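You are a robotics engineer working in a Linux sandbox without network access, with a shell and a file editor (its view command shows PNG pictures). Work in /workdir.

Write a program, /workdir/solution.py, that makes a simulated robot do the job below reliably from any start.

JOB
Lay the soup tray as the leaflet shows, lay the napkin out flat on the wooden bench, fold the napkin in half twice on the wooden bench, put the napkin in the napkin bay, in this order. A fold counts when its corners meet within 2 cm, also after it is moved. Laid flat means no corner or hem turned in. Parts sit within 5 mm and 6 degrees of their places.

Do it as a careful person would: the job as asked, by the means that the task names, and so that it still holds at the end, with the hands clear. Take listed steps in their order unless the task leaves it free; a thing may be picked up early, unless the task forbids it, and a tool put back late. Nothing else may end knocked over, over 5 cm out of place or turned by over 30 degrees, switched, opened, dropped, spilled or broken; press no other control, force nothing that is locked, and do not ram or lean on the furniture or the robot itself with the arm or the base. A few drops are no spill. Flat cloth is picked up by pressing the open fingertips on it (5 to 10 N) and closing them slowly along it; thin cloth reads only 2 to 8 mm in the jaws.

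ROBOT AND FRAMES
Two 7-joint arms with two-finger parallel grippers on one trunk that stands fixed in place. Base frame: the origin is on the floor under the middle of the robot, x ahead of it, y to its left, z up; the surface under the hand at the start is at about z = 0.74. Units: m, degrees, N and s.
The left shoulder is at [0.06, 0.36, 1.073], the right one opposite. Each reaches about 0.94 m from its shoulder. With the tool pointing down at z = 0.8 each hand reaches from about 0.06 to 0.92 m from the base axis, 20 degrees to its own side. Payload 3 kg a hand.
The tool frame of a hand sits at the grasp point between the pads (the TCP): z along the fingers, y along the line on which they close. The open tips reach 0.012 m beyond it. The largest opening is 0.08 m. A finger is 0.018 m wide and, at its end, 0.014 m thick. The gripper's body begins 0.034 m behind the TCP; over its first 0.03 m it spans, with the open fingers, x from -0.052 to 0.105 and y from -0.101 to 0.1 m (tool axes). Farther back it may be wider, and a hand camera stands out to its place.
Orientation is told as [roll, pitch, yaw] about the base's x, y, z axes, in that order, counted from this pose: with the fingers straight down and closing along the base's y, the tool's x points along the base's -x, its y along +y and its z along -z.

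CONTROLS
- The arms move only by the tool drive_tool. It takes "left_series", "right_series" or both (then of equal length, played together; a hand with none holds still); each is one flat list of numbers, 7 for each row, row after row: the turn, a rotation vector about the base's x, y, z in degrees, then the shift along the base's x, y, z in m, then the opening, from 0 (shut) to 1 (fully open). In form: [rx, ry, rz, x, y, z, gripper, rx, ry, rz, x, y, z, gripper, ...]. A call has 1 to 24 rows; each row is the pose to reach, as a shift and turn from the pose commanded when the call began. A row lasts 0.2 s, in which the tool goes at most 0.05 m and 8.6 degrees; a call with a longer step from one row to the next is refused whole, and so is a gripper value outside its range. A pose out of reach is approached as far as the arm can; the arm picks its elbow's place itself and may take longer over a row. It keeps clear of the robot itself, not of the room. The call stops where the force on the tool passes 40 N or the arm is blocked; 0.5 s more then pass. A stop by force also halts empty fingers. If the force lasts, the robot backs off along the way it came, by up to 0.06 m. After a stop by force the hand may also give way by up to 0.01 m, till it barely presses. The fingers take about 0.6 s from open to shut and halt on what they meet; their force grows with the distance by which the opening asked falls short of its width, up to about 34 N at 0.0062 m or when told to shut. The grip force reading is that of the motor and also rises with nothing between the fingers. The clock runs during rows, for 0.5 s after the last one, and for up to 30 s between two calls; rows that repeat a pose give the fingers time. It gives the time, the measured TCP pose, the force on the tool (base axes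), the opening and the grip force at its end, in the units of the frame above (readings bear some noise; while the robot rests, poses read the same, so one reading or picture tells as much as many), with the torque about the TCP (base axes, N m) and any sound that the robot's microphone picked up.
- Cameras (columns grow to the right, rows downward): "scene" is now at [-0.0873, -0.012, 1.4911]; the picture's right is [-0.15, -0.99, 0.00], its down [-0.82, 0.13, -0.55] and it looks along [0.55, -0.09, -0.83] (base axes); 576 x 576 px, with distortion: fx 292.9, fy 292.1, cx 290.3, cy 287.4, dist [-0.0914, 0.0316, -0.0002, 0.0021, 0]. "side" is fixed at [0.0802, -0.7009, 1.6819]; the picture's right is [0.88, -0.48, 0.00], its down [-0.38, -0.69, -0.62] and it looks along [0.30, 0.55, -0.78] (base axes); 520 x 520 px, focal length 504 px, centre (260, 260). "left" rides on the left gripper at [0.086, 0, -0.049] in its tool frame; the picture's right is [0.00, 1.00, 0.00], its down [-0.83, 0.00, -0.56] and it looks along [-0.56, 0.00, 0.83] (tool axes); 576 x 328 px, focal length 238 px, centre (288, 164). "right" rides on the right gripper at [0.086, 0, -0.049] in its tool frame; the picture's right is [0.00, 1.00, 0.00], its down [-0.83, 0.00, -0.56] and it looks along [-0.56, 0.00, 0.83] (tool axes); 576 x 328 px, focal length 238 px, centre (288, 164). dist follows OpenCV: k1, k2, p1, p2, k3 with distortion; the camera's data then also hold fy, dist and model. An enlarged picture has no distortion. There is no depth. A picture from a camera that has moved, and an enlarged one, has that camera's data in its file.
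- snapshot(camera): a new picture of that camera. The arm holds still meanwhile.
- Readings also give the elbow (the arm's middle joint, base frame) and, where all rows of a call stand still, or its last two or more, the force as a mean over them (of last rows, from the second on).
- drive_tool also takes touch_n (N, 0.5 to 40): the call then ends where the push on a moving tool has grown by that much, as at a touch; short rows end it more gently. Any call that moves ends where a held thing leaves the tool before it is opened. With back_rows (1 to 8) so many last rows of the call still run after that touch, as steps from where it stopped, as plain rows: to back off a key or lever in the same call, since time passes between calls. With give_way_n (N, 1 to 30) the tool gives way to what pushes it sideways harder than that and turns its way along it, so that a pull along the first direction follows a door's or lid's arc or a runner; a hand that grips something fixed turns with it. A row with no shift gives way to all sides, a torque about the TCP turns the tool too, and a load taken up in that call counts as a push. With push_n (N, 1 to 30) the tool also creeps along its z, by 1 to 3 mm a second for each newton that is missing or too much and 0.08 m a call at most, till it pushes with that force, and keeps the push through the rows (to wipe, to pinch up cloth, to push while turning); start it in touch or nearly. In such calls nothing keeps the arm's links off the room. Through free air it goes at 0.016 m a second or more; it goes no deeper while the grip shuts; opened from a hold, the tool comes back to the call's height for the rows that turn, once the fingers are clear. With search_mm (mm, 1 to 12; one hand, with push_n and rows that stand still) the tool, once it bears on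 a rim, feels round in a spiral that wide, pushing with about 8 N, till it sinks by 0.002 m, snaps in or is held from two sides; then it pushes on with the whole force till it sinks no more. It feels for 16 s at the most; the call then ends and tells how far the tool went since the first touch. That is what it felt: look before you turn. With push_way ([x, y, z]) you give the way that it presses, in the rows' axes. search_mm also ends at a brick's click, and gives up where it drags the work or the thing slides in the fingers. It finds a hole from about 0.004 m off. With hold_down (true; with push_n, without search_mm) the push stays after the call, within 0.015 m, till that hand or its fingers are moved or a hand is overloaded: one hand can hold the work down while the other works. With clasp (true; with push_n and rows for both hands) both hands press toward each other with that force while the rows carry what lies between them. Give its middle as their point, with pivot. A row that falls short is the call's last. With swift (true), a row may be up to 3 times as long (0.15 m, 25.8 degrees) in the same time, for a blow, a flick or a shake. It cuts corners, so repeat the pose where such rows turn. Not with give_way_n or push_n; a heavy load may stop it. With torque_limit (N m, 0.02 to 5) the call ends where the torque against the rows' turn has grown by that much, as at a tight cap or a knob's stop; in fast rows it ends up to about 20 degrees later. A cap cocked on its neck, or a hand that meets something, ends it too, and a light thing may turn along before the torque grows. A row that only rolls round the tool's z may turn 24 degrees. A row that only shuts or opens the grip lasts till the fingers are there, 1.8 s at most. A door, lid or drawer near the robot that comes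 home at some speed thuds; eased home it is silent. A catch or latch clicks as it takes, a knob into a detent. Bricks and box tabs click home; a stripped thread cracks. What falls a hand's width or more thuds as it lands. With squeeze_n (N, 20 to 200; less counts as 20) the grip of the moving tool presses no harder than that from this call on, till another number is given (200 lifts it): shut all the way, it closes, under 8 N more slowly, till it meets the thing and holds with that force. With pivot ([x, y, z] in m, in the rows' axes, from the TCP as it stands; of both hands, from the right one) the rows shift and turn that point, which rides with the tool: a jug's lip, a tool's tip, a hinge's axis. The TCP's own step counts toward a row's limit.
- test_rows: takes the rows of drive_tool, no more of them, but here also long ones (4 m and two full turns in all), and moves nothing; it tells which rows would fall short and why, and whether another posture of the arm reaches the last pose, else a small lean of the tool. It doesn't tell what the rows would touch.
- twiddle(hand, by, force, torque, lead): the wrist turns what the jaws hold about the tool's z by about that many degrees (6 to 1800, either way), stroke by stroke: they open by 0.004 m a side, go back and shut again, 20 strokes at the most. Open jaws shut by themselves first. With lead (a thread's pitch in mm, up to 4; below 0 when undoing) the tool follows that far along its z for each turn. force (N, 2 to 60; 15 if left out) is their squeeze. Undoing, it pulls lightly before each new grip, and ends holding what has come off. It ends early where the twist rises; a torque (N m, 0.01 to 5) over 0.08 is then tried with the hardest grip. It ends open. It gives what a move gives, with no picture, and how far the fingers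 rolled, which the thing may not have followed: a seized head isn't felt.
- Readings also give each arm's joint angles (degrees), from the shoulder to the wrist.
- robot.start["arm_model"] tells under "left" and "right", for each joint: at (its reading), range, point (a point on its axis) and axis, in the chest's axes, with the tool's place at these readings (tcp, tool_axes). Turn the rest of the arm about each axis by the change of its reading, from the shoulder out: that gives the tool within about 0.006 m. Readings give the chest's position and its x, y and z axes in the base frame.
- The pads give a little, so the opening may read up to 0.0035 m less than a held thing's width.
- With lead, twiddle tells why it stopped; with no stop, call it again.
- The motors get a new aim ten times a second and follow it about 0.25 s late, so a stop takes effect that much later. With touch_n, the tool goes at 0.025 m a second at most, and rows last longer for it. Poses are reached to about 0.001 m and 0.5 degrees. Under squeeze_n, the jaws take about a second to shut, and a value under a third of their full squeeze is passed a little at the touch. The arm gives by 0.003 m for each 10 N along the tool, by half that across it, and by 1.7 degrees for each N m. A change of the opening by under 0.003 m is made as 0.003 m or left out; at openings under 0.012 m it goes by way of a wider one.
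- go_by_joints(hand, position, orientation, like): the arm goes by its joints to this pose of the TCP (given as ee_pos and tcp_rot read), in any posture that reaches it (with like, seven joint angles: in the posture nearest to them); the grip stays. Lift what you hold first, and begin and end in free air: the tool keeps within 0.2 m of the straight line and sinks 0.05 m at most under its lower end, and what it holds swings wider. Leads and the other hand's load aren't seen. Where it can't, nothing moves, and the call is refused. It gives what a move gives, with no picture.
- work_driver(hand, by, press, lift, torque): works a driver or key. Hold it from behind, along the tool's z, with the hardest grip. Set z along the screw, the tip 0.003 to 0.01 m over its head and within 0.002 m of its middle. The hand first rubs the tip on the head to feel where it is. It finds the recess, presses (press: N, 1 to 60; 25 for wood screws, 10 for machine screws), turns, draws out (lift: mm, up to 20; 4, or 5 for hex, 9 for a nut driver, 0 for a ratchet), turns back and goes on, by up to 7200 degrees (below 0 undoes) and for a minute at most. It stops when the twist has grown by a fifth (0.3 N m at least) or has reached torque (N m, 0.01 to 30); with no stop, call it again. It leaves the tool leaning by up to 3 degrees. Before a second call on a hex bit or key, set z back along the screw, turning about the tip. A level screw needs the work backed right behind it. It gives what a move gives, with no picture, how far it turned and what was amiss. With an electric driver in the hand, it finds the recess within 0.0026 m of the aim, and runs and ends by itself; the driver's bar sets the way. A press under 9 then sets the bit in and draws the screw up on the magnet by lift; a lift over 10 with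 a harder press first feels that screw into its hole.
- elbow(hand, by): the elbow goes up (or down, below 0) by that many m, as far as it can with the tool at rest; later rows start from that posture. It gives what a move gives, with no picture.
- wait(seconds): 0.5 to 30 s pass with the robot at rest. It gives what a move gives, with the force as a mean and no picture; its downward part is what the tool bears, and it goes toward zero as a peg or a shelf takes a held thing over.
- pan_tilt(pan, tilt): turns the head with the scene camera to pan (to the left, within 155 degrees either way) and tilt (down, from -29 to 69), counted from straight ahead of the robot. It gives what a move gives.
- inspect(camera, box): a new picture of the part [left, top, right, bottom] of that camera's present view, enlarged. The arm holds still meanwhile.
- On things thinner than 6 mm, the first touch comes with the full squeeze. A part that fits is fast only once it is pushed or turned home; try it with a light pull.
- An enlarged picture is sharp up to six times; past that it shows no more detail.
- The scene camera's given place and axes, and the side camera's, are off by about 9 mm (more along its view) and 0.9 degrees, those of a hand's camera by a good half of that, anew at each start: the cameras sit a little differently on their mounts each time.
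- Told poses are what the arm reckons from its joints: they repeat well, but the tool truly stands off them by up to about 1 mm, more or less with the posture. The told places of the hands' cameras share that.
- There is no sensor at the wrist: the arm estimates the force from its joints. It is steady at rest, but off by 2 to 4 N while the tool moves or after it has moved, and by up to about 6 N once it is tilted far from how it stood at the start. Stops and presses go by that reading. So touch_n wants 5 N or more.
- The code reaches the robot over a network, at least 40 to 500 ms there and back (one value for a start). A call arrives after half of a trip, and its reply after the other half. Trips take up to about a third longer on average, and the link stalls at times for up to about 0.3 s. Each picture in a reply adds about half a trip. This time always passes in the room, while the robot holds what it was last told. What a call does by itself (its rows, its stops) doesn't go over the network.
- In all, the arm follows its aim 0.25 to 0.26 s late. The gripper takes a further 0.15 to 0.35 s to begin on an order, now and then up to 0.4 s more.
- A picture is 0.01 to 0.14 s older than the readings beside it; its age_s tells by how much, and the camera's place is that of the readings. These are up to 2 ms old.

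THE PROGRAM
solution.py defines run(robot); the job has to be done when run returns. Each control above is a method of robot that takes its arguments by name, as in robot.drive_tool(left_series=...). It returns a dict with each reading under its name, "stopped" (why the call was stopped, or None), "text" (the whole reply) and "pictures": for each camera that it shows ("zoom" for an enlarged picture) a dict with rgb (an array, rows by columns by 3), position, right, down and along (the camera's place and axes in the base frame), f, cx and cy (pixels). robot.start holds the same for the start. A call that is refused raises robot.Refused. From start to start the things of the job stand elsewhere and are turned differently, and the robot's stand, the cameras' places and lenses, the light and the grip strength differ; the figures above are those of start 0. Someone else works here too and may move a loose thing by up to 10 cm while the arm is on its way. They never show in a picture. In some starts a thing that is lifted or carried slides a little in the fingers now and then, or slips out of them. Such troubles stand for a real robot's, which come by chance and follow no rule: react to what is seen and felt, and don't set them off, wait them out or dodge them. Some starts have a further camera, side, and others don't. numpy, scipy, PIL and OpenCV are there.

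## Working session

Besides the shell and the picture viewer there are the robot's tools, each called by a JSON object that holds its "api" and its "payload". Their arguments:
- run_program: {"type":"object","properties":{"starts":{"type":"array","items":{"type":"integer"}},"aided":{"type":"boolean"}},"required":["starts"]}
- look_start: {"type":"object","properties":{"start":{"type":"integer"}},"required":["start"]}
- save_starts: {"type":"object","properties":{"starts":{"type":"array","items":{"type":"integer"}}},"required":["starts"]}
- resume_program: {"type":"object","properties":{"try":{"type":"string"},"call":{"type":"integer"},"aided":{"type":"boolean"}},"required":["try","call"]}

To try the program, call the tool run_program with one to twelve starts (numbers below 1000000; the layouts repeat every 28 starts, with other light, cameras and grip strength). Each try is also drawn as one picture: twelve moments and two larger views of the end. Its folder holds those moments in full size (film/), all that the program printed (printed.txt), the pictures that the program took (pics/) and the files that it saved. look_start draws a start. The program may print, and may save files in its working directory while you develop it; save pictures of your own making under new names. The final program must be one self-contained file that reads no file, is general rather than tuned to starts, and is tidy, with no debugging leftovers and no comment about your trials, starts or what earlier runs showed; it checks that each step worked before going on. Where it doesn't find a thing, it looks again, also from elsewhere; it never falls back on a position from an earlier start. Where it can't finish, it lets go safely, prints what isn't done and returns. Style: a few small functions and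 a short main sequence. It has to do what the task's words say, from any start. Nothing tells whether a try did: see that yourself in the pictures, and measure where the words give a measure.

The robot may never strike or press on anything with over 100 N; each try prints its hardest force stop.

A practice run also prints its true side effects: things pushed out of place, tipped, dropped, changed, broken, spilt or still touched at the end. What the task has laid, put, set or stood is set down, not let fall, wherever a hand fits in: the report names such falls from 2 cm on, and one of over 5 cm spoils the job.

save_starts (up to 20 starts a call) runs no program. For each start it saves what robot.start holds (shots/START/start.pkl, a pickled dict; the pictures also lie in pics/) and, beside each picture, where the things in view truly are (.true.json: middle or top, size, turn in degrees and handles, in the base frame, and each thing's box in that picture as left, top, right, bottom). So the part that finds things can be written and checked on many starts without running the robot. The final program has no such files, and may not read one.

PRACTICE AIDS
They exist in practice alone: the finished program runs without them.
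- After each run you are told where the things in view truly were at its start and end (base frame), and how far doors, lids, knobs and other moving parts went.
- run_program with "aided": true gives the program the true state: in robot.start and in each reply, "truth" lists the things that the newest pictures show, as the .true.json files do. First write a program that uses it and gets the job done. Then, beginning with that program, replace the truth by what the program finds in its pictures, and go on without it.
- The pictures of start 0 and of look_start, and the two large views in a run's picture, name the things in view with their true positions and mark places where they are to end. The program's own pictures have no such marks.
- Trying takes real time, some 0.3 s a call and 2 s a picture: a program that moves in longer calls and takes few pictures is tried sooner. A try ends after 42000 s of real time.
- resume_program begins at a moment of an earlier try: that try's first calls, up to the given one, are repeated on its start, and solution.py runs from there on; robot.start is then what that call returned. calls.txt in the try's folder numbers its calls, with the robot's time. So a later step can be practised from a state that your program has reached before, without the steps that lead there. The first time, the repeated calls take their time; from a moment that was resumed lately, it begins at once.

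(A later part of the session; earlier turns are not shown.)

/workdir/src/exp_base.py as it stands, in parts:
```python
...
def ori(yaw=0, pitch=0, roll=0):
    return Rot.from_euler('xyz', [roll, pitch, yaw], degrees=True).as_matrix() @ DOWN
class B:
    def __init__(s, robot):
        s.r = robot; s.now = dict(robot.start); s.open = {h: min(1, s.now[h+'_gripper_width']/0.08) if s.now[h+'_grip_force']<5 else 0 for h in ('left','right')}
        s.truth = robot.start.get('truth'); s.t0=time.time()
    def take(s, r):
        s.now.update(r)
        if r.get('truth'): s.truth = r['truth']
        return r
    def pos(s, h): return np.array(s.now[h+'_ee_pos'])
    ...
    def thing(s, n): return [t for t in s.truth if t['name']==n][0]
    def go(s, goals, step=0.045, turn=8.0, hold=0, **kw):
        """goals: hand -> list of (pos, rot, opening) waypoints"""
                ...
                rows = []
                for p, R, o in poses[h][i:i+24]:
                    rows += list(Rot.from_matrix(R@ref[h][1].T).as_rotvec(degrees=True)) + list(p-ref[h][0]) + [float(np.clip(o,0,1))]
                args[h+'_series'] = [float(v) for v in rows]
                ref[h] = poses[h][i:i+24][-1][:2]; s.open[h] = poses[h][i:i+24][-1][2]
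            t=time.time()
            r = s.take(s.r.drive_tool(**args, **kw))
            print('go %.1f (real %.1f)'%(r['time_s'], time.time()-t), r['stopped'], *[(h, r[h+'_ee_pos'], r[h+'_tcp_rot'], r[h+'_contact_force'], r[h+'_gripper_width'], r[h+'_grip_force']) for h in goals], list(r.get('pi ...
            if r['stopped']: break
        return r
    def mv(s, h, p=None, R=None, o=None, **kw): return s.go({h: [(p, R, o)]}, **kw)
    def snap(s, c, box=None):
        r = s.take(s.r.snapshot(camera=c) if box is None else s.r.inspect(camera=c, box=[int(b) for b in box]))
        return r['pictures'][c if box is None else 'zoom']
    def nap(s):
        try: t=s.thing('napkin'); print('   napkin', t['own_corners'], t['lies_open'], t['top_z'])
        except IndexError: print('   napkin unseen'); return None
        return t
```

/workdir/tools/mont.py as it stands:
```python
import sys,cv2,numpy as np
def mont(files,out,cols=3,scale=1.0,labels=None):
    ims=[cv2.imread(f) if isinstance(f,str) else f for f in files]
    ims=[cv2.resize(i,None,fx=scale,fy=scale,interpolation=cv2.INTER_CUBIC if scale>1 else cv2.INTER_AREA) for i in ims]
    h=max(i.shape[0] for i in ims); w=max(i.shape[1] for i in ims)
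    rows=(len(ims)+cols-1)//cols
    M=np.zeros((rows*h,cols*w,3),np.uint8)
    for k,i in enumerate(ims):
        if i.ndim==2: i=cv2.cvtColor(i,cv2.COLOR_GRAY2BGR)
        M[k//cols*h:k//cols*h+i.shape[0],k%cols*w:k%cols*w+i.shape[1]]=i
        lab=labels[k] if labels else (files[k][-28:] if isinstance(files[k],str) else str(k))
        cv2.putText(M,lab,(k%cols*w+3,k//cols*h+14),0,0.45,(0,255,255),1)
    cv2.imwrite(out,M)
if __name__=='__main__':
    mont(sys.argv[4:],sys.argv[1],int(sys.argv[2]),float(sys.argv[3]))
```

{"api": "run_program", "payload": {"starts": [0,1,2,3], "aided": true}}

```text
start 0: the program ran to its end; ended at 50 s after 26 calls; force stops 0; side effects: none; picture: runs/005_start0/film.png
truly, at the start (base frame, m): soup tray middle [0.437, -0.112, 0.751], turned 179.0 degrees; straw bowl stand middle [0.308, -0.379, 0.762], turned -90.0 degrees; clay soup bowl middle [0.313, -0.507, 0.781], turned -90.0 degrees; soup bowl lid middle [0.423, -0.463, 0.771], turned -90.0 degrees; sauce dish middle [0.555, -0.424, 0.767], turned -90.0 degrees; sauce dish middle [0.556, -0.514, 0.767], turned -90.0 degrees; sauce dish middle [0.459, -0.584, 0.762], turned 88.0 degrees; cork coaster middle [0.414, -0.359, 0.757], turned -90.0 degrees; red clay tumbler middle [0.498, -0.358, 0.786], turned -90.0 degrees; salt shaker middle [0.662, -0.369, 0.769], turned -43.0 degrees; napkin middle [0.795, 0.342, 0.754], its own corners [[0.754, 0.314, 0.741], [0.715, 0.382, 0.741], [0.784, 0.447, 0.75], [0.878, 0.253, 0.741]], 35% lying open; wooden bench top [0.63, -0.1, 0.74], turned -90.0 degrees; napkin bay top [0.499, -0.066, 0.746], turned 179.0 degrees; tray leaflet middle [0.782, -0.052, 0.873], turned -92.0 degrees; table ware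 board middle [0.42, -0.445, 0.745], turned -90.0 degrees
truly, at the end (base frame, m): soup tray middle [0.437, -0.112, 0.751], turned 179.0 degrees; straw bowl stand middle [0.308, -0.379, 0.762], turned -90.0 degrees; clay soup bowl middle [0.313, -0.507, 0.781], turned -90.0 degrees; soup bowl lid middle [0.423, -0.463, 0.771], turned -90.0 degrees; sauce dish middle [0.555, -0.424, 0.767], turned -90.0 degrees; sauce dish middle [0.556, -0.514, 0.767], turned -90.0 degrees; sauce dish middle [0.459, -0.584, 0.762], turned 88.0 degrees; cork coaster middle [0.414, -0.359, 0.757], turned -90.0 degrees; red clay tumbler middle [0.498, -0.358, 0.786], turned -90.0 degrees; salt shaker middle [0.662, -0.369, 0.769], turned -43.0 degrees; napkin middle [0.544, 0.361, 0.75], its own corners [[0.693, 0.392, 0.741], [0.547, 0.348, 0.754], [0.454, 0.359, 0.74], [0.679, 0.411, 0.742]], 37% lying open; wooden bench top [0.63, -0.1, 0.74], turned -90.0 degrees; napkin bay top [0.499, -0.066, 0.746], turned 179.0 degrees; table ware board middle [0.42, -0.445, 0.745], turned -90.0 degrees
0.1, -0.3, -0.1], [2.5, -0.3, -1.4], 0.0322, 0.0) []
go 7.2 (real 17.5) None ('left', [0.7664, 0.3819, 0.7546], [0.0, -0.4, -0.1], [-1.0, -1.5, 7.4], 0.0014, 33.7) []
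go 12.2 (real 22.0) None ('left', [0.3783, 0.3598, 0.7702], [0.0, -0.2, -0.1], [1.4, -0.7, -1.9], 0.0014, 33.9) []
go 14.8 (real 4.9) None ('left', [0.3799, 0.3598, 0.9001], [-0.1, -0.3, 0.0], [0.8, -0.6, -1.6], 0.0564, 0.1) []
go 16.7 (real 2.7) None ('left', [0.5007, 0.3599, 1.1206], [0.1, 20.0, 0.1], [-0.6, -0.8, 0.2], 0.08, 0.2) []
   napkin [[0.689, 0.387, 0.742], [0.546, 0.349, 0.753], [0.452, 0.358, 0.74], [0.682, 0.404, 0.744]] 0.36 0.772
go 19.3 (real 4.0) None ('left', [0.6641, 0.383, 0.7583], [0.4, 0.1, 9.8], [0.5, -1.4, -2.1], 0.0284, 0.2) []
go 22.1 (real 15.0) None ('left', [0.6652, 0.3829, 0.754], [0.1, -0.5, 9.7], [-0.3, -0.8, 6.8], 0.0, 21.4) []
go 25.7 (real 12.3) None ('left', [0.6985, 0.36, 1.2158], [0.2, 0.6, 0.2], [1.0, -0.7, 0.1], 0.0, 21.1) []
   napkin [[0.693, 0.392, 0.741], [0.547, 0.348, 0.754], [0.454, 0.359, 0.74], [0.679, 0.411, 0.742]] 0.37 0.773
go 31.7 (real 13.8) None ('left', [0.2996, 0.3599, 0.7649], [0.2, 0.4, 0.3], [1.8, -0.8, -1.5], 0.0, 21.4) []
go 37.1 (real 12.7) None ('left', [0.3006, 0.3603, 0.8996], [0.2, 0.3, 0.3], [-0.4, 0.7, -0.5], 0.04, 0.0) []
go 38.4 (real 4.0) None ('left', [0.3029, 0.36, 0.9011], [0.2, 0.4, 0.3], [0.3, -0.4, -1.6], 0.046, 0.0) []
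   napkin [[0.693, 0.392, 0.741], [0.547, 0.348, 0.754], [0.454, 0.359, 0.74], [0.679, 0.411, 0.742]] 0.37 0.773
go 40.0 (real 3.4) None ('left', [0.3852, 0.3657, 0.8852], [0.2, -0.8, 2.6], [0.4, 0.6, -0.2], 0.0626, 0.1) []
go 43.0 (real 5.8) None ('left', [0.3852, 0.3656, 0.8706], [0.2, -0.8, 2.6], [1.8, -0.4, -0.6], 0.0, 25.4) []
go 44.2 (real 2.7) None ('left', [0.3685, 0.3655, 0.8979], [0.1, -1.9, 2.7], [1.6, -1.2, -0.9], 0.0, 25.1) []
   napkin [[0.693, 0.392, 0.741], [0.547, 0.348, 0.754], [0.454, 0.359, 0.74], [0.679, 0.411, 0.742]] 0.37 0.773
go 45.0 (real 1.9) None ('left', [0.3727, 0.3658, 0.8999], [-0.1, -2.3, 2.7], [0.1, -0.6, -1.0], 0.0, 24.2) []
go 45.8 (real 1.7) None ('left', [0.3386, 0.3654, 0.8728], [-0.1, -2.4, 2.6], [-0.4, -0.5, 0.3], 0.0, 24.6) []
go 48.5 (real 5.4) None ('left', [0.3008, 0.3608, 0.9002], [-0.1, -2.5, 2.7], [0.5, -1.4, -2.0], 0.04, 0.0) []
go 49.7 (real 3.4) None ('left', [0.3106, 0.3596, 0.9101], [0.1, -1.4, 2.7], [1.3, -0.6, -0.5], 0.046, 0.1) []
   napkin [[0.693, 0.392, 0.741], [0.547, 0.348, 0.754], [0.454, 0.359, 0.74], [0.679, 0.411, 0.742]] 0.37 0.773

start 1: the program ran to its end; ended at 76 s after 25 calls; force stops 0; side effects: none; picture: runs/005_start1/film.png
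truly, at the start (base frame, m): soup tray middle [0.436, -0.153, 0.751], turned -178.0 degrees; straw bowl stand middle [0.281, -0.448, 0.762], turned -131.0 degrees; clay soup bowl middle [0.294, -0.688, 0.777], turned -140.0 degrees; soup bowl lid middle [0.443, -0.563, 0.771], turned -90.0 degrees; sauce dish middle [0.644, -0.555, 0.757], turned 13.0 degrees; sauce dish middle [0.577, -0.662, 0.767], turned 66.0 degrees; sauce dish middle [0.498, -0.635, 0.767], turned -90.0 degrees; cork coaster middle [0.43, -0.409, 0.754], turned 9.0 degrees; red clay tumbler middle [0.518, -0.459, 0.786], turned -90.0 degrees; salt shaker middle [0.656, -0.468, 0.769], turned -126.0 degrees; napkin middle [0.785, 0.268, 0.756], its own corners [[0.752, 0.24, 0.741], [0.739, 0.266, 0.772], [0.724, 0.328, 0.741], [0.876, 0.213, 0.741]], 28% lying open; wooden bench top [0.63, -0.2, 0.74], turned -90.0 degrees; napkin bay top [0.497, -0.105, 0.746], turned -178.0 degrees; tray leaflet middle [0.78, -0.171, 0.873], turned -90.0 degrees; table ware board middle [0.44, -0.545, 0.745], turned -90.0 degrees
truly, at the end (base frame, m): soup tray middle [0.436, -0.153, 0.751], turned -178.0 degrees; straw bowl stand middle [0.281, -0.448, 0.762], turned -131.0 degrees; clay soup bowl middle [0.294, -0.688, 0.777], turned -140.0 degrees; soup bowl lid middle [0.443, -0.563, 0.771], turned -90.0 degrees; sauce dish middle [0.644, -0.555, 0.757], turned 13.0 degrees; sauce dish middle [0.577, -0.662, 0.767], turned 66.0 degrees; sauce dish middle [0.498, -0.635, 0.767], turned -90.0 degrees; cork coaster middle [0.43, -0.409, 0.754], turned 9.0 degrees; red clay tumbler middle [0.518, -0.459, 0.786], turned -90.0 degrees; salt shaker middle [0.656, -0.468, 0.769], turned -126.0 degrees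; napkin middle [0.427, 0.271, 0.747], its own corners [[0.32, 0.221, 0.759], [0.501, 0.231, 0.741], [0.602, 0.298, 0.741], [0.45, 0.138, 0.742]], 44% lying open; wooden bench top [0.63, -0.2, 0.74], turned -90.0 degrees; napkin bay top [0.497, -0.105, 0.746], turned -178.0 degrees; table ware board middle [0.44, -0.545, 0.745], turned -90.0 degrees
 0.0, 0.1], 0.08, 0.0) []
go 3.8 (real 3.7) None ('left', [0.7552, 0.3074, 0.7649], [-0.1, 0.0, 0.2], [-0.4, -2.1, -1.2], 0.0318, 0.0) []
go 7.5 (real 18.2) None ('left', [0.7563, 0.3076, 0.755], [0.2, -0.5, 0.3], [0.0, -2.3, 6.6], 0.0022, 18.9) []
go 12.7 (real 23.2) None ('left', [0.3782, 0.2598, 0.7701], [0.1, -0.2, 0.3], [1.0, -1.8, -2.2], 0.0022, 19.4) []
go 15.3 (real 6.8) None ('left', [0.3803, 0.2602, 0.9], [0.1, -0.3, 0.3], [0.5, -2.6, -2.2], 0.056, 0.0) []
go 17.4 (real 2.5) None ('left', [0.5003, 0.2598, 1.1201], [-0.1, 20.2, 0.0], [0.3, -0.5, -2.3], 0.08, 0.1) []
   napkin [[0.698, 0.158, 0.741], [0.517, 0.238, 0.741], [0.384, 0.289, 0.741], [0.615, 0.398, 0.742]] 0.53 0.768
go 20.4 (real 4.8) None ('left', [0.6761, 0.1705, 0.7591], [0.1, -0.2, -29.9], [-0.8, -3.2, 0.6], 0.028, 0.0) []
go 23.3 (real 16.6) None ('left', [0.6771, 0.1693, 0.7545], [0.1, -0.5, -30.1], [-1.0, -3.2, 5.3], 0.0018, 26.7) []
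go 27.3 (real 35.0) None ('left', [0.6987, 0.2617, 1.2155], [-0.2, 0.6, 0.0], [-1.1, -2.6, -1.6], 0.0018, 26.4) []
   napkin [[0.742, 0.266, 1.191], [0.665, 0.251, 0.94], [0.643, 0.298, 0.852], [0.702, 0.194, 0.983]] 0.12 1.213
go 32.0 (real 55.5) None ('left', [0.2997, 0.2597, 0.7651], [-0.2, 0.4, 0.0], [-1.0, -0.9, -0.7], 0.0018, 26.1) []
go 43.2 (real 82.4) None ('left', [0.3006, 0.2595, 0.9001], [0.0, 0.4, 0.0], [-0.5, -2.7, -1.6], 0.0395, 0.1) []
go 45.5 (real 6.2) None ('left', [0.4999, 0.2613, 1.1197], [-0.2, 19.9, 0.1], [-1.3, -2.2, -2.8], 0.0795, 0.1) []
   napkin [[0.343, 0.23, 0.752], [0.504, 0.233, 0.741], [0.601, 0.306, 0.741], [0.457, 0.139, 0.743]] 0.43 0.771
go 48.4 (real 10.0) None ('left', [0.5758, 0.2999, 0.758], [0.2, 0.0, 11.7], [0.4, -0.8, -1.7], 0.0275, 0.2) []
go 56.5 (real 66.1) None ('left', [0.5772, 0.3007, 0.7535], [0.4, 0.1, 11.5], [-1.1, -1.4, 7.6], 0.0, 6.1) []
go 60.7 (real 13.8) None ('left', [0.6991, 0.26, 1.2171], [-0.3, 0.2, -0.2], [-1.4, -1.8, -1.8], 0.0, 6.1) []
   napkin [[0.343, 0.23, 0.753], [0.503, 0.232, 0.741], [0.602, 0.298, 0.741], [0.457, 0.139, 0.743]] 0.42 0.772
go 65.3 (real 12.4) None ('left', [0.2998, 0.2603, 0.7651], [-0.3, 0.0, -0.1], [-1.0, -1.8, 1.7], 0.0, 6.0) []
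go 73.5 (real 59.4) None ('left', [0.2999, 0.2594, 0.8997], [-0.2, -0.1, 0.0], [0.2, -1.1, -3.7], 0.04, 0.0) []
go 75.7 (real 4.6) None ('left', [0.5001, 0.2602, 1.1199], [-0.1, 19.8, 0.2], [-1.0, -1.9, -3.3], 0.08, 0.1) []
   napkin [[0.32, 0.221, 0.759], [0.501, 0.231, 0.741], [0.602, 0.298, 0.741], [0.45, 0.138, 0.742]] 0.44 0.767

start 2: the program ran to its end; ended at 52 s after 25 calls; force stops 0; side effects: none; picture: runs/005_start2/film.png
truly, at the start (base frame, m): soup tray middle [0.454, -0.131, 0.751], turned -90.0 degrees; straw bowl stand middle [0.386, -0.369, 0.762], turned -91.0 degrees; clay soup bowl middle [0.362, -0.5, 0.781], turned 9.0 degrees; soup bowl lid middle [0.499, -0.456, 0.771], turned -91.0 degrees; sauce dish middle [0.632, -0.421, 0.767], turned -91.0 degrees; sauce dish middle [0.598, -0.49, 0.767], turned 99.0 degrees; sauce dish middle [0.475, -0.571, 0.763], turned -171.0 degrees; cork coaster middle [0.493, -0.351, 0.757], turned -91.0 degrees; red clay tumbler middle [0.577, -0.353, 0.786], turned -91.0 degrees; salt shaker middle [0.714, -0.437, 0.769], turned 73.0 degrees; napkin middle [0.806, 0.385, 0.757], its own corners [[0.781, 0.355, 0.741], [0.749, 0.398, 0.771], [0.765, 0.471, 0.751], [0.897, 0.318, 0.741]], 29% lying open; wooden bench top [0.68, -0.1, 0.74], turned -90.0 degrees; napkin bay top [0.407, -0.069, 0.746], turned -90.0 degrees; tray leaflet middle [0.765, 0.02, 0.873], turned -96.0 degrees; table ware board middle [0.497, -0.438, 0.745], turned -91.0 degrees
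truly, at the end (base frame, m): soup tray middle [0.454, -0.131, 0.751], turned -90.0 degrees; straw bowl stand middle [0.386, -0.369, 0.762], turned -91.0 degrees; clay soup bowl middle [0.362, -0.5, 0.781], turned 9.0 degrees; soup bowl lid middle [0.499, -0.456, 0.771], turned -91.0 degrees; sauce dish middle [0.632, -0.421, 0.767], turned -91.0 degrees; sauce dish middle [0.598, -0.49, 0.767], turned 99.0 degrees; sauce dish middle [0.475, -0.571, 0.763], turned -171.0 degrees; cork coaster middle [0.493, -0.351, 0.757], turned -91.0 degrees; red clay tumbler middle [0.577, -0.353, 0.786], turned -91.0 degrees; salt shaker middle [0.714, -0.437, 0.769], turned 73.0 degrees; napkin middle [0.452, 0.35, 0.745], its own corners [[0.317, 0.318, 0.768], [0.54, 0.419, 0.753], [0.646, 0.347, 0.741], [0.497, 0.308, 0.746]], 41% lying open; wooden bench top [0.68, -0.1, 0.74], turned -90.0 degrees; napkin bay top [0.407, -0.069, 0.746], turned -90.0 degrees; table ware board middle [0.497, -0.438, 0.745], turned -91.0 degrees
0.2, -0.3, 0.0], [0.0, 0.9, 0.7], 0.0799, 0.0) []
go 3.5 (real 4.0) None ('left', [0.7763, 0.4252, 0.7653], [-0.1, 0.1, -0.1], [-0.6, 0.2, -0.5], 0.0316, 0.0) []
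go 6.1 (real 13.8) None ('left', [0.7772, 0.4252, 0.7541], [0.3, -0.4, -0.2], [-0.9, 0.5, 5.7], 0.002, 32.7) []
go 11.2 (real 24.9) None ('left', [0.3788, 0.36, 0.7717], [0.3, -0.2, -0.1], [0.9, 0.8, 1.0], 0.002, 33.2) []
go 13.6 (real 6.7) None ('left', [0.3801, 0.3598, 0.8995], [0.3, -0.3, -0.1], [0.4, 0.8, 0.6], 0.0561, 0.0) []
go 15.4 (real 2.2) None ('left', [0.4996, 0.3602, 1.1207], [-0.3, 20.0, -0.1], [1.7, 0.0, -0.9], 0.0799, 0.0) []
   napkin [[0.708, 0.341, 0.741], [0.53, 0.317, 0.74], [0.396, 0.344, 0.741], [0.655, 0.452, 0.744]] 0.33 0.777
go 18.2 (real 4.5) None ('left', [0.6837, 0.344, 0.757], [0.2, 0.4, -8.0], [0.1, 0.0, 0.5], 0.0279, 0.0) []
go 21.2 (real 15.2) None ('left', [0.6847, 0.3441, 0.7538], [-0.1, 0.1, -8.0], [-0.4, -0.6, 7.4], 0.0017, 33.1) []
go 24.8 (real 20.4) None ('left', [0.698, 0.3605, 1.2155], [-0.1, 0.0, -0.3], [-1.0, -0.1, 0.5], 0.0017, 33.4) []
   napkin [[0.727, 0.362, 1.188], [0.689, 0.41, 0.92], [0.628, 0.375, 0.824], [0.701, 0.318, 0.97]] 0.11 1.213
go 30.7 (real 60.5) None ('left', [0.3009, 0.3604, 0.7658], [0.2, 0.1, -0.3], [1.4, -0.7, 0.4], 0.0017, 33.0) []
go 40.5 (real 79.9) None ('left', [0.2999, 0.3597, 0.8995], [0.3, 0.0, -0.3], [0.5, 1.7, -0.2], 0.0394, 0.0) []
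go 41.8 (real 3.4) None ('left', [0.3033, 0.3594, 0.903], [0.3, 0.0, -0.3], [0.4, -0.2, -0.5], 0.0456, 0.1) []
   napkin [[0.317, 0.318, 0.768], [0.54, 0.419, 0.753], [0.646, 0.347, 0.741], [0.497, 0.308, 0.746]] 0.41 0.77
go 43.5 (real 3.2) None ('left', [0.4032, 0.3554, 0.8789], [0.5, -0.9, -0.2], [-0.3, -0.2, 0.4], 0.0605, 0.0) []
go 46.5 (real 5.5) None ('left', [0.4034, 0.3558, 0.8716], [0.5, -1.0, -0.2], [0.6, -1.8, 1.2], 0.0, 26.0) []
go 47.3 (real 1.7) None ('left', [0.391, 0.3561, 0.8872], [0.5, -1.5, -0.2], [1.1, 1.0, 1.3], 0.0, 25.2) []
   napkin [[0.317, 0.318, 0.768], [0.54, 0.419, 0.753], [0.646, 0.347, 0.741], [0.497, 0.308, 0.746]] 0.41 0.77
go 48.1 (real 1.7) None ('left', [0.3948, 0.356, 0.89], [0.4, -2.0, -0.3], [1.3, -0.8, -0.3], 0.0, 26.1) []
go 50.6 (real 4.7) None ('left', [0.2993, 0.3596, 0.8999], [0.3, -2.1, -0.3], [0.2, 1.2, 0.0], 0.0401, 0.1) []
go 51.9 (real 3.2) None ('left', [0.3091, 0.36, 0.9091], [0.4, -1.5, -0.2], [0.3, -2.2, 1.8], 0.0459, 0.0) []
   napkin [[0.317, 0.318, 0.768], [0.54, 0.419, 0.753], [0.646, 0.347, 0.741], [0.497, 0.308, 0.746]] 0.41 0.77

start 3: the program ran to its end; ended at 53 s after 26 calls; force stops 0; side effects: none; picture: runs/005_start3/film.png
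truly, at the start (base frame, m): soup tray middle [0.492, -0.069, 0.751], turned -87.0 degrees; straw bowl stand middle [0.356, -0.434, 0.762], turned 20.0 degrees; clay soup bowl middle [0.339, -0.6, 0.781], turned -91.0 degrees; soup bowl lid middle [0.493, -0.513, 0.771], turned -90.0 degrees; sauce dish middle [0.715, -0.531, 0.757], turned -73.0 degrees; sauce dish middle [0.625, -0.565, 0.767], turned -90.0 degrees; sauce dish middle [0.548, -0.585, 0.767], turned -90.0 degrees; cork coaster middle [0.484, -0.409, 0.757], turned -90.0 degrees; red clay tumbler middle [0.7, -0.407, 0.776], turned 179.0 degrees; salt shaker middle [0.556, -0.427, 0.779], turned 12.0 degrees; napkin middle [0.81, 0.344, 0.754], its own corners [[0.778, 0.307, 0.741], [0.721, 0.362, 0.741], [0.821, 0.453, 0.741], [0.91, 0.265, 0.741]], 38% lying open; wooden bench top [0.68, -0.15, 0.74], turned -90.0 degrees; napkin bay top [0.442, -0.009, 0.746], turned -87.0 degrees; table ware board middle [0.49, -0.495, 0.745], turned -90.0 degrees; tray leaflet middle [0.817, -0.114, 0.873], turned -82.0 degrees
truly, at the end (base frame, m): soup tray middle [0.492, -0.069, 0.751], turned -87.0 degrees; straw bowl stand middle [0.356, -0.434, 0.762], turned 20.0 degrees; clay soup bowl middle [0.339, -0.6, 0.781], turned -91.0 degrees; soup bowl lid middle [0.493, -0.513, 0.771], turned -90.0 degrees; sauce dish middle [0.715, -0.531, 0.757], turned -73.0 degrees; sauce dish middle [0.625, -0.565, 0.767], turned -90.0 degrees; sauce dish middle [0.548, -0.585, 0.767], turned -90.0 degrees; cork coaster middle [0.484, -0.409, 0.757], turned -90.0 degrees; red clay tumbler middle [0.7, -0.407, 0.776], turned 179.0 degrees; salt shaker middle [0.556, -0.427, 0.779], turned 12.0 degrees; napkin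 middle [0.501, 0.309, 0.752], its own corners [[0.662, 0.236, 0.741], [0.511, 0.358, 0.741], [0.452, 0.323, 0.744], [0.597, 0.424, 0.747]], 39% lying open; wooden bench top [0.68, -0.15, 0.74], turned -90.0 degrees; napkin bay top [0.442, -0.009, 0.746], turned -87.0 degrees; table ware board middle [0.49, -0.495, 0.745], turned -90.0 degrees
1, -1.1], 0.0323, 0.1) []
go 11.9 (real 43.2) None ('left', [0.781, 0.3833, 0.7551], [0.2, -0.3, -0.2], [0.5, -0.7, 7.3], 0.0024, 12.9) []
go 17.1 (real 29.4) None ('left', [0.3782, 0.3102, 0.7713], [0.2, -0.2, -0.2], [1.2, -0.7, -1.8], 0.002, 13.1) []
go 19.1 (real 8.6) None ('left', [0.3807, 0.3103, 0.9], [-0.3, -0.1, -0.1], [0.6, -0.5, -0.6], 0.0561, 0.0) []
go 20.9 (real 3.2) None ('left', [0.4998, 0.3103, 1.1205], [0.1, 19.9, 0.2], [-0.8, -0.1, -1.0], 0.0799, 0.1) []
   napkin [[0.655, 0.224, 0.741], [0.511, 0.358, 0.741], [0.452, 0.323, 0.744], [0.597, 0.424, 0.747]] 0.39 0.789
go 23.6 (real 7.2) None ('left', [0.6331, 0.235, 0.7578], [0.4, 0.1, -28.5], [-0.3, 0.1, 0.3], 0.0279, 0.2) []
go 27.8 (real 41.1) None ('left', [0.6333, 0.2346, 0.7541], [0.0, 0.1, -28.6], [0.4, -0.8, 5.5], 0.0, 26.3) []
go 31.6 (real 14.7) None ('left', [0.6992, 0.311, 1.2162], [0.4, -0.1, 0.2], [0.7, -0.3, -0.7], 0.0, 27.1) []
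   napkin [[0.662, 0.236, 0.741], [0.511, 0.358, 0.741], [0.452, 0.323, 0.744], [0.597, 0.424, 0.747]] 0.39 0.789
go 37.3 (real 12.9) None ('left', [0.3004, 0.3098, 0.7655], [0.4, -0.2, 0.2], [1.0, -0.7, -0.4], 0.0, 26.6) []
go 40.9 (real 7.7) None ('left', [0.2995, 0.3105, 0.8367], [0.0, -0.2, 0.4], [0.7, 1.6, -0.8], 0.0401, 0.0) []
go 42.2 (real 3.4) None ('left', [0.3011, 0.3113, 0.8381], [0.0, -0.2, -0.1], [-1.2, 0.8, -1.6], 0.0449, 0.1) []
   napkin [[0.662, 0.236, 0.741], [0.511, 0.358, 0.741], [0.452, 0.323, 0.744], [0.597, 0.424, 0.747]] 0.39 0.789
go 43.7 (real 2.9) None ('left', [0.3211, 0.3082, 0.8347], [0.0, -0.7, -1.6], [-0.2, 0.4, -0.9], 0.0741, 0.0) []
go 46.9 (real 6.8) None ('left', [0.3214, 0.3084, 0.8228], [0.0, -0.7, -1.5], [0.0, -0.6, 0.0], 0.0, 30.1) []
go 47.8 (real 1.8) None ('left', [0.3124, 0.3089, 0.8423], [-0.4, -1.2, -1.6], [0.0, -1.1, 0.7], 0.0, 30.6) []
   napkin [[0.662, 0.236, 0.741], [0.511, 0.358, 0.741], [0.452, 0.323, 0.744], [0.597, 0.424, 0.747]] 0.39 0.789
go 48.8 (real 2.4) None ('left', [0.3157, 0.3098, 0.8431], [-0.4, -1.2, -1.6], [-0.7, -0.6, -0.9], 0.0, 30.2) []
go 49.6 (real 2.4) None ('left', [0.2981, 0.3102, 0.8293], [-0.4, -1.2, -1.6], [0.0, 0.0, -1.0], 0.0, 30.2) []
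go 51.6 (real 3.7) None ('left', [0.2983, 0.3104, 0.851], [-0.6, -1.6, -1.8], [-1.4, 0.4, -1.3], 0.0401, 0.0) []
go 52.9 (real 2.5) None ('left', [0.2996, 0.3114, 0.8522], [-0.6, -1.6, -1.9], [-0.5, -1.4, -1.0], 0.0449, 0.1) []
   napkin [[0.662, 0.236, 0.741], [0.511, 0.358, 0.741], [0.452, 0.323, 0.744], [0.597, 0.424, 0.747]] 0.39 0.789
```

```bash
cd /workdir; ls -d runs/*; d=$(ls -d runs/* | tail -1); cut -c1-150 $d/printed.txt; ls $d/pics/*.png
```

```text
runs/003_start0
runs/004_start0
runs/005_start0
runs/005_start1
runs/005_start2
runs/005_start3
   napkin [[0.778, 0.307, 0.741], [0.721, 0.362, 0.741], [0.821, 0.453, 0.741], [0.91, 0.265, 0.741]] 0.38 0.785
go 2.2 (real 3.4) None ('left', [0.7503, 0.3439, 0.9496], [0.0, 0.1, 0.0], [-0.8, -1.0, -0.4], 0.0799, 0.0) ('right', [0.4003, -0.2998, 1.1], [-0.2, -
go 4.1 (real 5.0) None ('left', [0.7798, 0.3841, 0.7654], [-0.1, -0.1, 0.0], [-0.1, -1.1, -1.1], 0.0323, 0.1) []
go 11.9 (real 43.2) None ('left', [0.781, 0.3833, 0.7551], [0.2, -0.3, -0.2], [0.5, -0.7, 7.3], 0.0024, 12.9) []
go 17.1 (real 29.4) None ('left', [0.3782, 0.3102, 0.7713], [0.2, -0.2, -0.2], [1.2, -0.7, -1.8], 0.002, 13.1) []
go 19.1 (real 8.6) None ('left', [0.3807, 0.3103, 0.9], [-0.3, -0.1, -0.1], [0.6, -0.5, -0.6], 0.0561, 0.0) []
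go 20.9 (real 3.2) None ('left', [0.4998, 0.3103, 1.1205], [0.1, 19.9, 0.2], [-0.8, -0.1, -1.0], 0.0799, 0.1) []
   napkin [[0.655, 0.224, 0.741], [0.511, 0.358, 0.741], [0.452, 0.323, 0.744], [0.597, 0.424, 0.747]] 0.39 0.789
go 23.6 (real 7.2) None ('left', [0.6331, 0.235, 0.7578], [0.4, 0.1, -28.5], [-0.3, 0.1, 0.3], 0.0279, 0.2) []
go 27.8 (real 41.1) None ('left', [0.6333, 0.2346, 0.7541], [0.0, 0.1, -28.6], [0.4, -0.8, 5.5], 0.0, 26.3) []
go 31.6 (real 14.7) None ('left', [0.6992, 0.311, 1.2162], [0.4, -0.1, 0.2], [0.7, -0.3, -0.7], 0.0, 27.1) []
   napkin [[0.662, 0.236, 0.741], [0.511, 0.358, 0.741], [0.452, 0.323, 0.744], [0.597, 0.424, 0.747]] 0.39 0.789
go 37.3 (real 12.9) None ('left', [0.3004, 0.3098, 0.7655], [0.4, -0.2, 0.2], [1.0, -0.7, -0.4], 0.0, 26.6) []
go 40.9 (real 7.7) None ('left', [0.2995, 0.3105, 0.8367], [0.0, -0.2, 0.4], [0.7, 1.6, -0.8], 0.0401, 0.0) []
go 42.2 (real 3.4) None ('left', [0.3011, 0.3113, 0.8381], [0.0, -0.2, -0.1], [-1.2, 0.8, -1.6], 0.0449, 0.1) []
   napkin [[0.662, 0.236, 0.741], [0.511, 0.358, 0.741], [0.452, 0.323, 0.744], [0.597, 0.424, 0.747]] 0.39 0.789
go 43.7 (real 2.9) None ('left', [0.3211, 0.3082, 0.8347], [0.0, -0.7, -1.6], [-0.2, 0.4, -0.9], 0.0741, 0.0) []
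go 46.9 (real 6.8) None ('left', [0.3214, 0.3084, 0.8228], [0.0, -0.7, -1.5], [0.0, -0.6, 0.0], 0.0, 30.1) []
go 47.8 (real 1.8) None ('left', [0.3124, 0.3089, 0.8423], [-0.4, -1.2, -1.6], [0.0, -1.1, 0.7], 0.0, 30.6) []
   napkin [[0.662, 0.236, 0.741], [0.511, 0.358, 0.741], [0.452, 0.323, 0.744], [0.597, 0.424, 0.747]] 0.39 0.789
go 48.8 (real 2.4) None ('left', [0.3157, 0.3098, 0.8431], [-0.4, -1.2, -1.6], [-0.7, -0.6, -0.9], 0.0, 30.2) []
go 49.6 (real 2.4) None ('left', [0.2981, 0.3102, 0.8293], [-0.4, -1.2, -1.6], [0.0, 0.0, -1.0], 0.0, 30.2) []
go 51.6 (real 3.7) None ('left', [0.2983, 0.3104, 0.851], [-0.6, -1.6, -1.8], [-1.4, 0.4, -1.3], 0.0401, 0.0) []
go 52.9 (real 2.5) None ('left', [0.2996, 0.3114, 0.8522], [-0.6, -1.6, -1.9], [-0.5, -1.4, -1.0], 0.0449, 0.1) []
   napkin [[0.662, 0.236, 0.741], [0.511, 0.358, 0.741], [0.452, 0.323, 0.744], [0.597, 0.424, 0.747]] 0.39 0.789
runs/005_start3/pics/000_left.png
runs/005_start3/pics/000_right.png
runs/005_start3/pics/000_scene.png
runs/005_start3/pics/000_side.png
runs/005_start3/pics/009_left.png
runs/005_start3/pics/013_left.png
runs/005_start3/pics/016_zoom.png
runs/005_start3/pics/021_left.png
runs/005_start3/pics/025_left.png
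runs/005_start3/pics/027_zoom.png
runs/005_start3/pics/033_left.png
```

```bash
cd /workdir; cat runs/005_start2/calls.txt | tail -15; python3 - <<'E'
import sys,glob; sys.path.insert(0,'tools')
from mont import *
fs=[]
for s in range(4):
    f=sorted(glob.glob(f'runs/005_start{s}/pics/0*.png'))[4:8]
    fs+=[cv2.imread(x) if 'zoom' not in x else cv2.resize(cv2.imread(x)[:,:],(328,328)) for x in f]
mont(fs,'view/a.png',4,0.85)
E
```

```text
11 24.8 s drive_tool
12 24.8 s inspect
13 30.7 s drive_tool
14 40.5 s drive_tool
15 41.8 s drive_tool
16 41.8 s snapshot
17 43.5 s drive_tool
18 46.5 s drive_tool
19 46.5 s snapshot
20 47.3 s drive_tool
21 47.4 s inspect
22 48.1 s drive_tool
23 50.6 s drive_tool
24 51.9 s drive_tool
25 52.0 s snapshot
```

View /workdir/view/a.png

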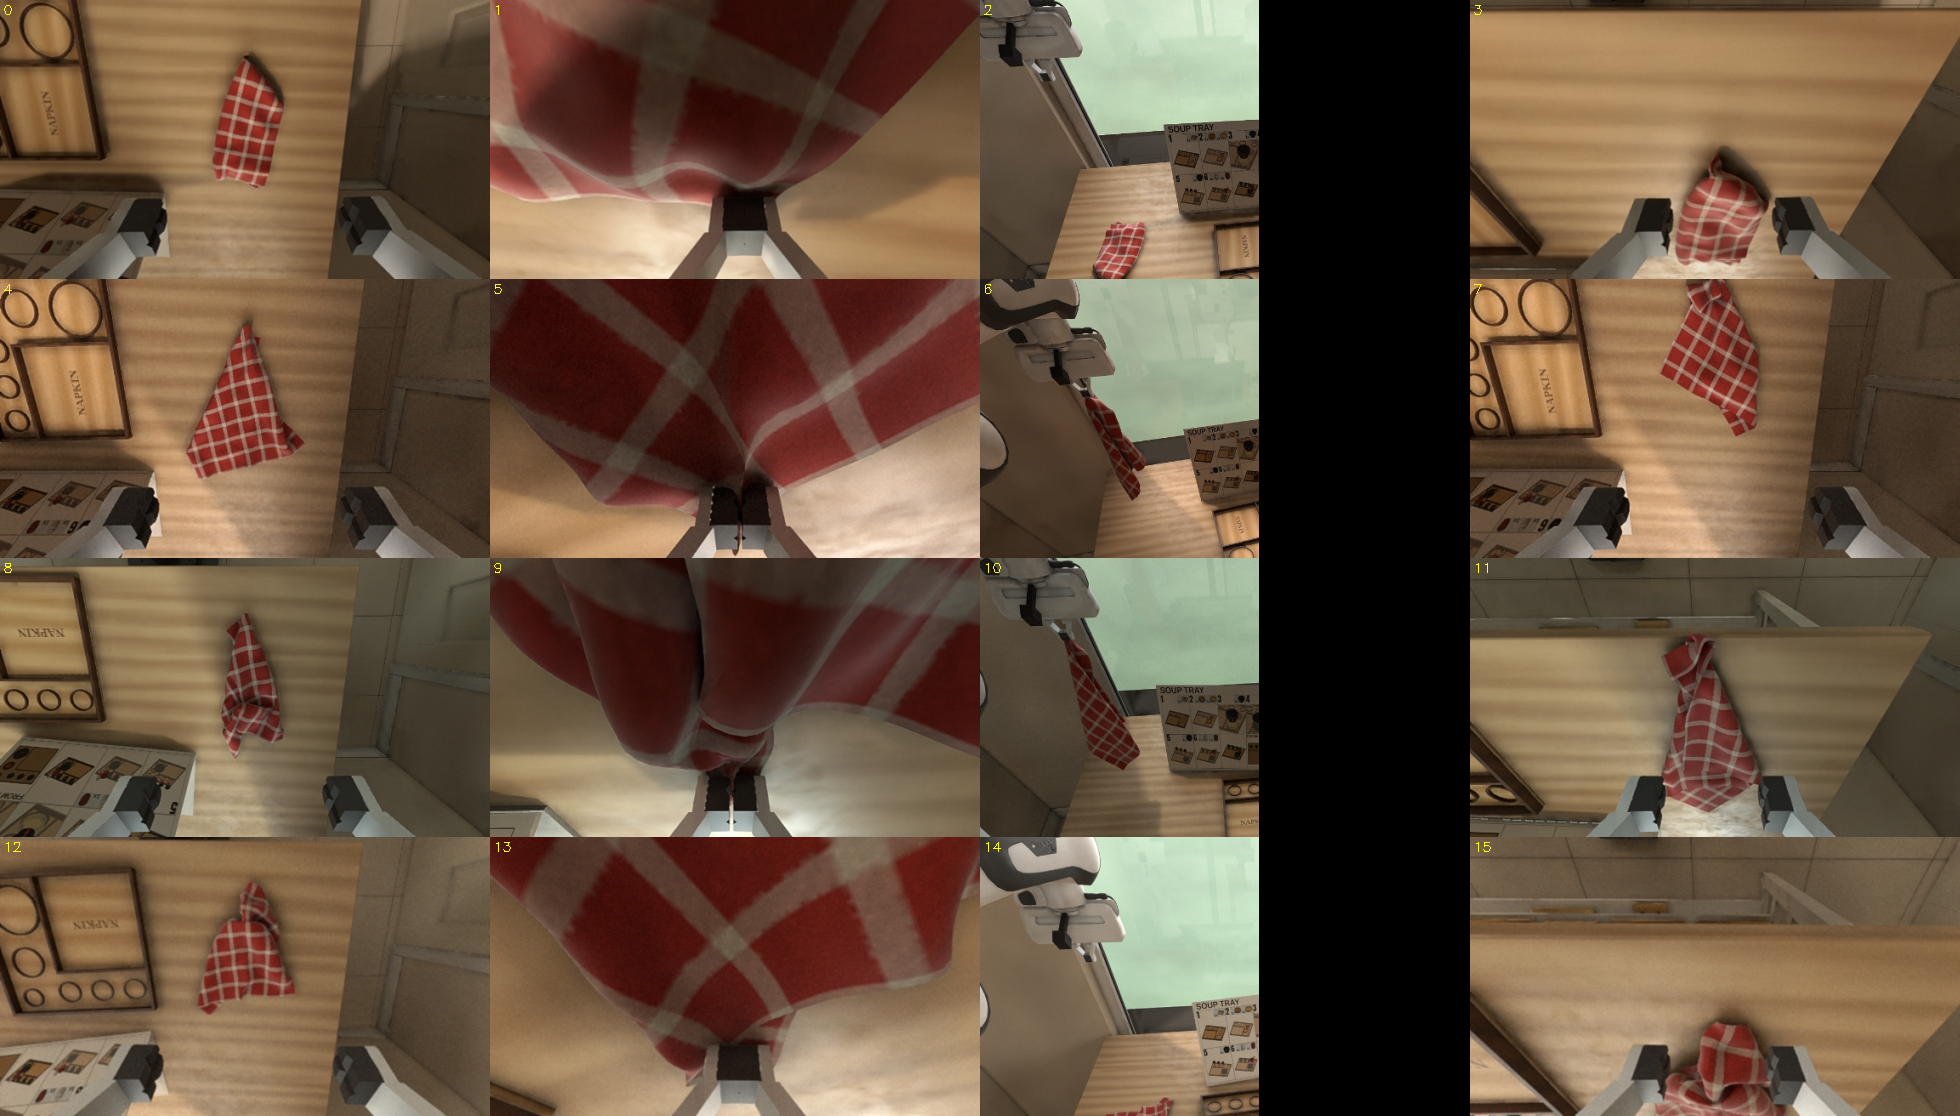

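View /workdir/runs/005_start2/film.png

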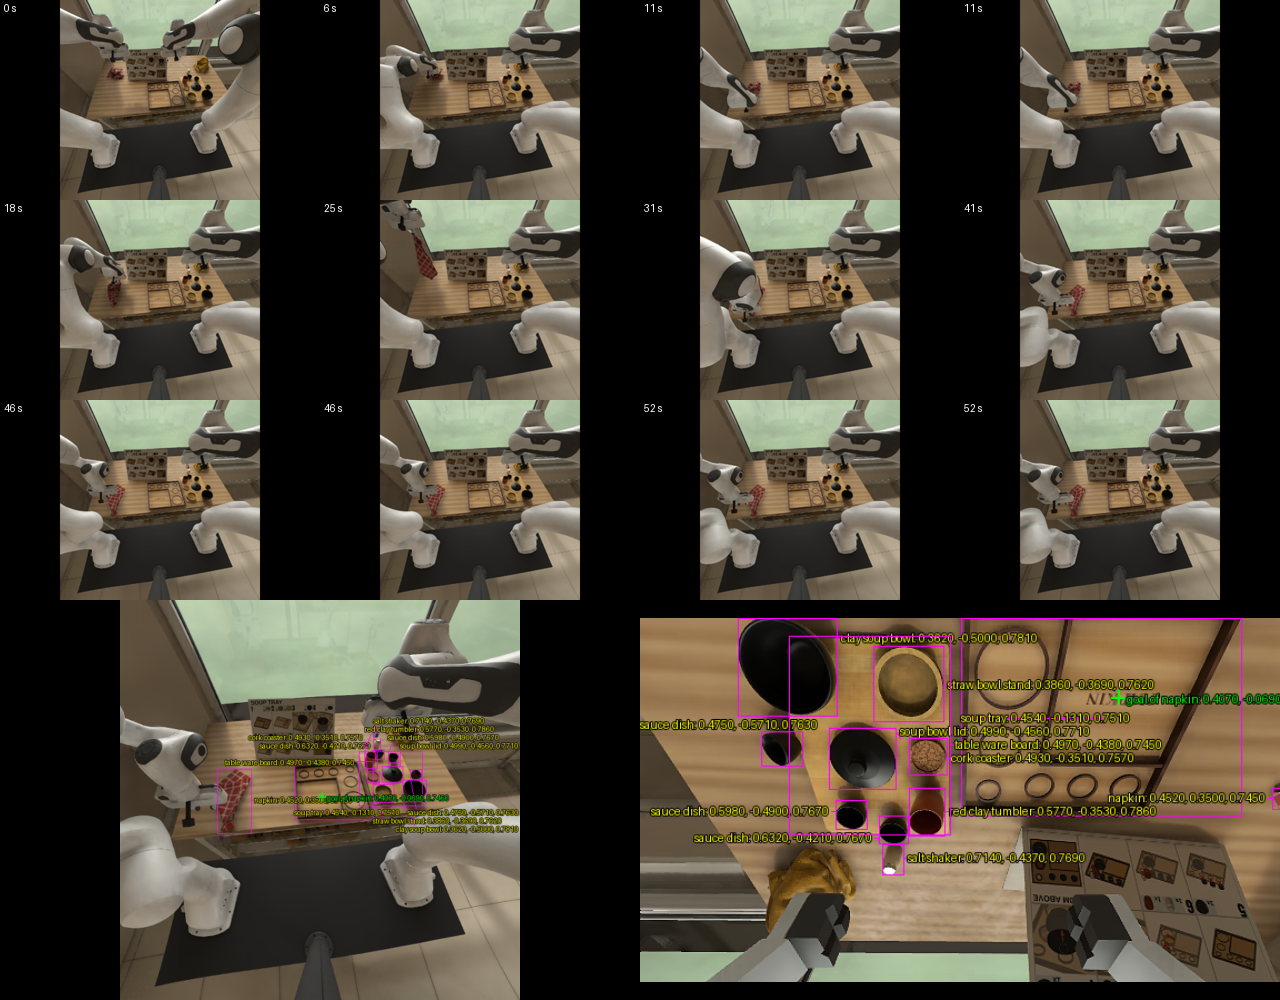

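```bash
cd /workdir
python3 - <<'E'
import re
s=open('src/exp_base.py').read()
s=s.replace("class B:","""_log=open('log.txt','a')
def print(*a):
    _log.write(' '.join(str(x) for x in a)+'\\n'); _log.flush()
SH={'left':np.array([0.06,0.36,1.073]),'right':np.array([0.06,-0.36,1.073])}
def wrist_gap(h,p,R):
    q=np.array(p)-0.207*R[:,2]-SH[h]
    a=q@R[:,2]; r=np.linalg.norm(q-a*R[:,2])
    return np.hypot(a,r-0.088)
def lean(h,p,R,axis=None,lo=0.27,hi=0.68):
    d=np.array(p)-SH[h]
    ax=np.array([d[1],-d[0],0])/np.hypot(d[0],d[1]) if axis is None else axis
    for a in sorted(range(-45,46,3),key=abs):
        Q=Rot.from_rotvec(np.radians(a)*ax).as_matrix()@R
        if lo<=wrist_gap(h,p,Q)<=hi: return Q
    return R
def project(c,P):
    d=np.asarray(P)-c['position']; z=d@c['along']
    return np.stack([c['cx']+c['f']*(d@c['right'])/z,c['cy']+c.get('fy',c['f'])*(d@c['down'])/z],-1)
X0,Y0,NX,NY=0.15,-0.05,900,800
def ortho(c,z=0.742):
    X,Y=np.meshgrid(X0+np.arange(NX)/1000,Y0+np.arange(NY)/1000,indexing='ij')
    uv=project(c,np.stack([X,Y,np.full_like(X,z)],-1)).astype(np.float32)
    return cv2.remap(c['rgb'],uv[...,0]-.5,uv[...,1]-.5,cv2.INTER_CUBIC)
def redmask(im):
    f=cv2.GaussianBlur(im,(0,0),1).astype(np.float32)+4
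    m=((np.log(f[...,0]/f[...,1])>0.55)&(np.log(f[...,1]/f[...,2])<0.3)).astype(np.uint8)
    m=cv2.morphologyEx(m,cv2.MORPH_OPEN,np.ones((3,3),np.uint8))
    m=cv2.morphologyEx(m,cv2.MORPH_CLOSE,cv2.getStructuringElement(cv2.MORPH_ELLIPSE,(19,19)))
    n,l,st,_=cv2.connectedComponentsWithStats(m)
    return (l==1+np.argmax(st[1:,4])).astype(np.uint8)
class B:""")
s=s.replace("            if r['stopped']: break","""            if r['stopped']: break
            if any(np.linalg.norm(s.pos(h)-ref[h][0])>0.02 for h in goals) and 'push_n' not in kw: print('SHORT', r['text'].split('head pan')[1]); break""")
open('src/exp_base.py','w').write(s)
E
cat > src/e3.py <<'E'
Z=0.74
def P(h,p,yaw,o=None,pitch=0): return (p,lean(h,p,ori(yaw,pitch)),o)
def pinch(b,pts,o=0.55,z=Z+0.02):
    g={}
    for h,(xy,yaw) in pts.items():
        p=[xy[0],xy[1],z]; R=ori(yaw); R=lean(h,p,R,R[:,1],lo=0.25,hi=0.70)
        g[h]=[([xy[0],xy[1],Z+0.09],R,o),(p,R,o)]
    b.go(g)
    b.go({h:[(None,),(None,None,0.3),(None,None,0)] for h in pts},rows=3,push_n=7,hold=1)
    return {h:b.now[h+'_gripper_width']>0.0006 for h in pts}
N=[0]
def look(b,xy,z=1.10):
    b.go({'left':[([xy[0]+0.08,xy[1],z],ori(0,25),1)]})
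    c=b.snap('left'); t=b.nap(); im=ortho(c); m=redmask(im)
    N[0]+=1; cv2.imwrite('o%d.png'%N[0],im[::-1,::-1,::-1]); pickle.dump((c,t),open('o%d.pkl'%N[0],'wb'))
    cs=max(cv2.findContours(m,cv2.RETR_EXTERNAL,cv2.CHAIN_APPROX_NONE)[0],key=len)[:,0,::-1]/1000+[X0,Y0]
    return t,m,cs
def inset(m,p,r=0.022):
    D=cv2.distanceTransform(m,cv2.DIST_L2,5)
    while True:
        q=np.argwhere(D>r*1000)/1000+[X0,Y0]
        if len(q): return q[np.argmin(np.linalg.norm(q-p,axis=1))]
        r*=0.8
def run(robot):
    b=B(robot)
    t=b.nap(); be=b.thing('wooden bench')['top']; xf=be[0]-0.39
    c=np.array(t['centre']); y0=be[1]+0.68-0.22
    b.go({'left':[([c[0]-0.06,c[1],0.95],ori(0))],'right':[([0.4,-0.2,1.1],ori(0))]})
    pinch(b,{'left':(c[:2]+[-0.03,0.04],0)},0.5,Z+0.025)
    b.go({'left':[([0.72,y0,1.12],),P('left',[xf+0.06,y0,1.12],0),P('left',[xf+0.06,y0,1.02],0),([xf+0.44,y0,0.775],ori(0))]})
    b.go({'left':[(None,None,0.7),([xf+0.44,y0,0.9],)]},rows=3)
    for it in range(3):
        t,m,cs=look(b,(xf+0.22,y0))
        pr=inset(m,cs[np.argmin(cs@[1,0.7])]); pl=inset(m,cs[np.argmin(cs@[1,-0.7])])
        print('pts',pr,pl)
        b.go({'right':[([0.36,0.0,1.0],ori(60)),([pr[0],pr[1],0.95],ori(60))],'left':[([0.45,y0+0.15,1.1],ori(0)),(None,)]})
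        ok=pinch(b,{'right':(pr,60)})
        if np.linalg.norm(pr-pl)<0.2:
            q=[pr[0],min(pr[1],pl[1]-0.2),0.78]
            b.go({'right':[(q,)]})
            b.go({'left':[P('left',[0.47,y0+0.08,1.0],0,1,20)]})
            cam=b.snap('left'); m=redmask(ortho(cam)); cs=np.argwhere(m)/1000+[X0,Y0]
            pl=inset(m,cs[np.argmin(cs@[0.6,-1])]); print('pl',pl)
        ok.update(pinch(b,{'left':(pl,0)})); print(ok)
        w=np.clip(np.linalg.norm(b.pos('left')-b.pos('right')),0.2,0.3)/2
        def both(x,z,o=None): return {'left':P('left',[x,y0+w,z],0,o),'right':P('right',[x,y0-w,z],60,o)}
        def way(*ws): return {h:[k[h] for k in ws] for h in ('left','right')}
        b.go(way(both(xf+0.1,0.9),both(xf+0.1,1.1)))
        b.snap('scene'); b.nap()
        b.go(way(both(xf+0.03,1.05),both(xf+0.12,0.9),both(xf+0.36,0.775)))
        b.snap('left'); b.snap('right')
        b.go(way(both(xf+0.36,0.775,0.5),both(xf+0.37,0.88)),rows=3)
        b.go({'right':[([0.4,0.0,1.05],ori(60))]})
    look(b,(xf+0.22,y0))
E
cat src/exp_base.py src/e3.py > solution.py
```

```text
(no output)
```

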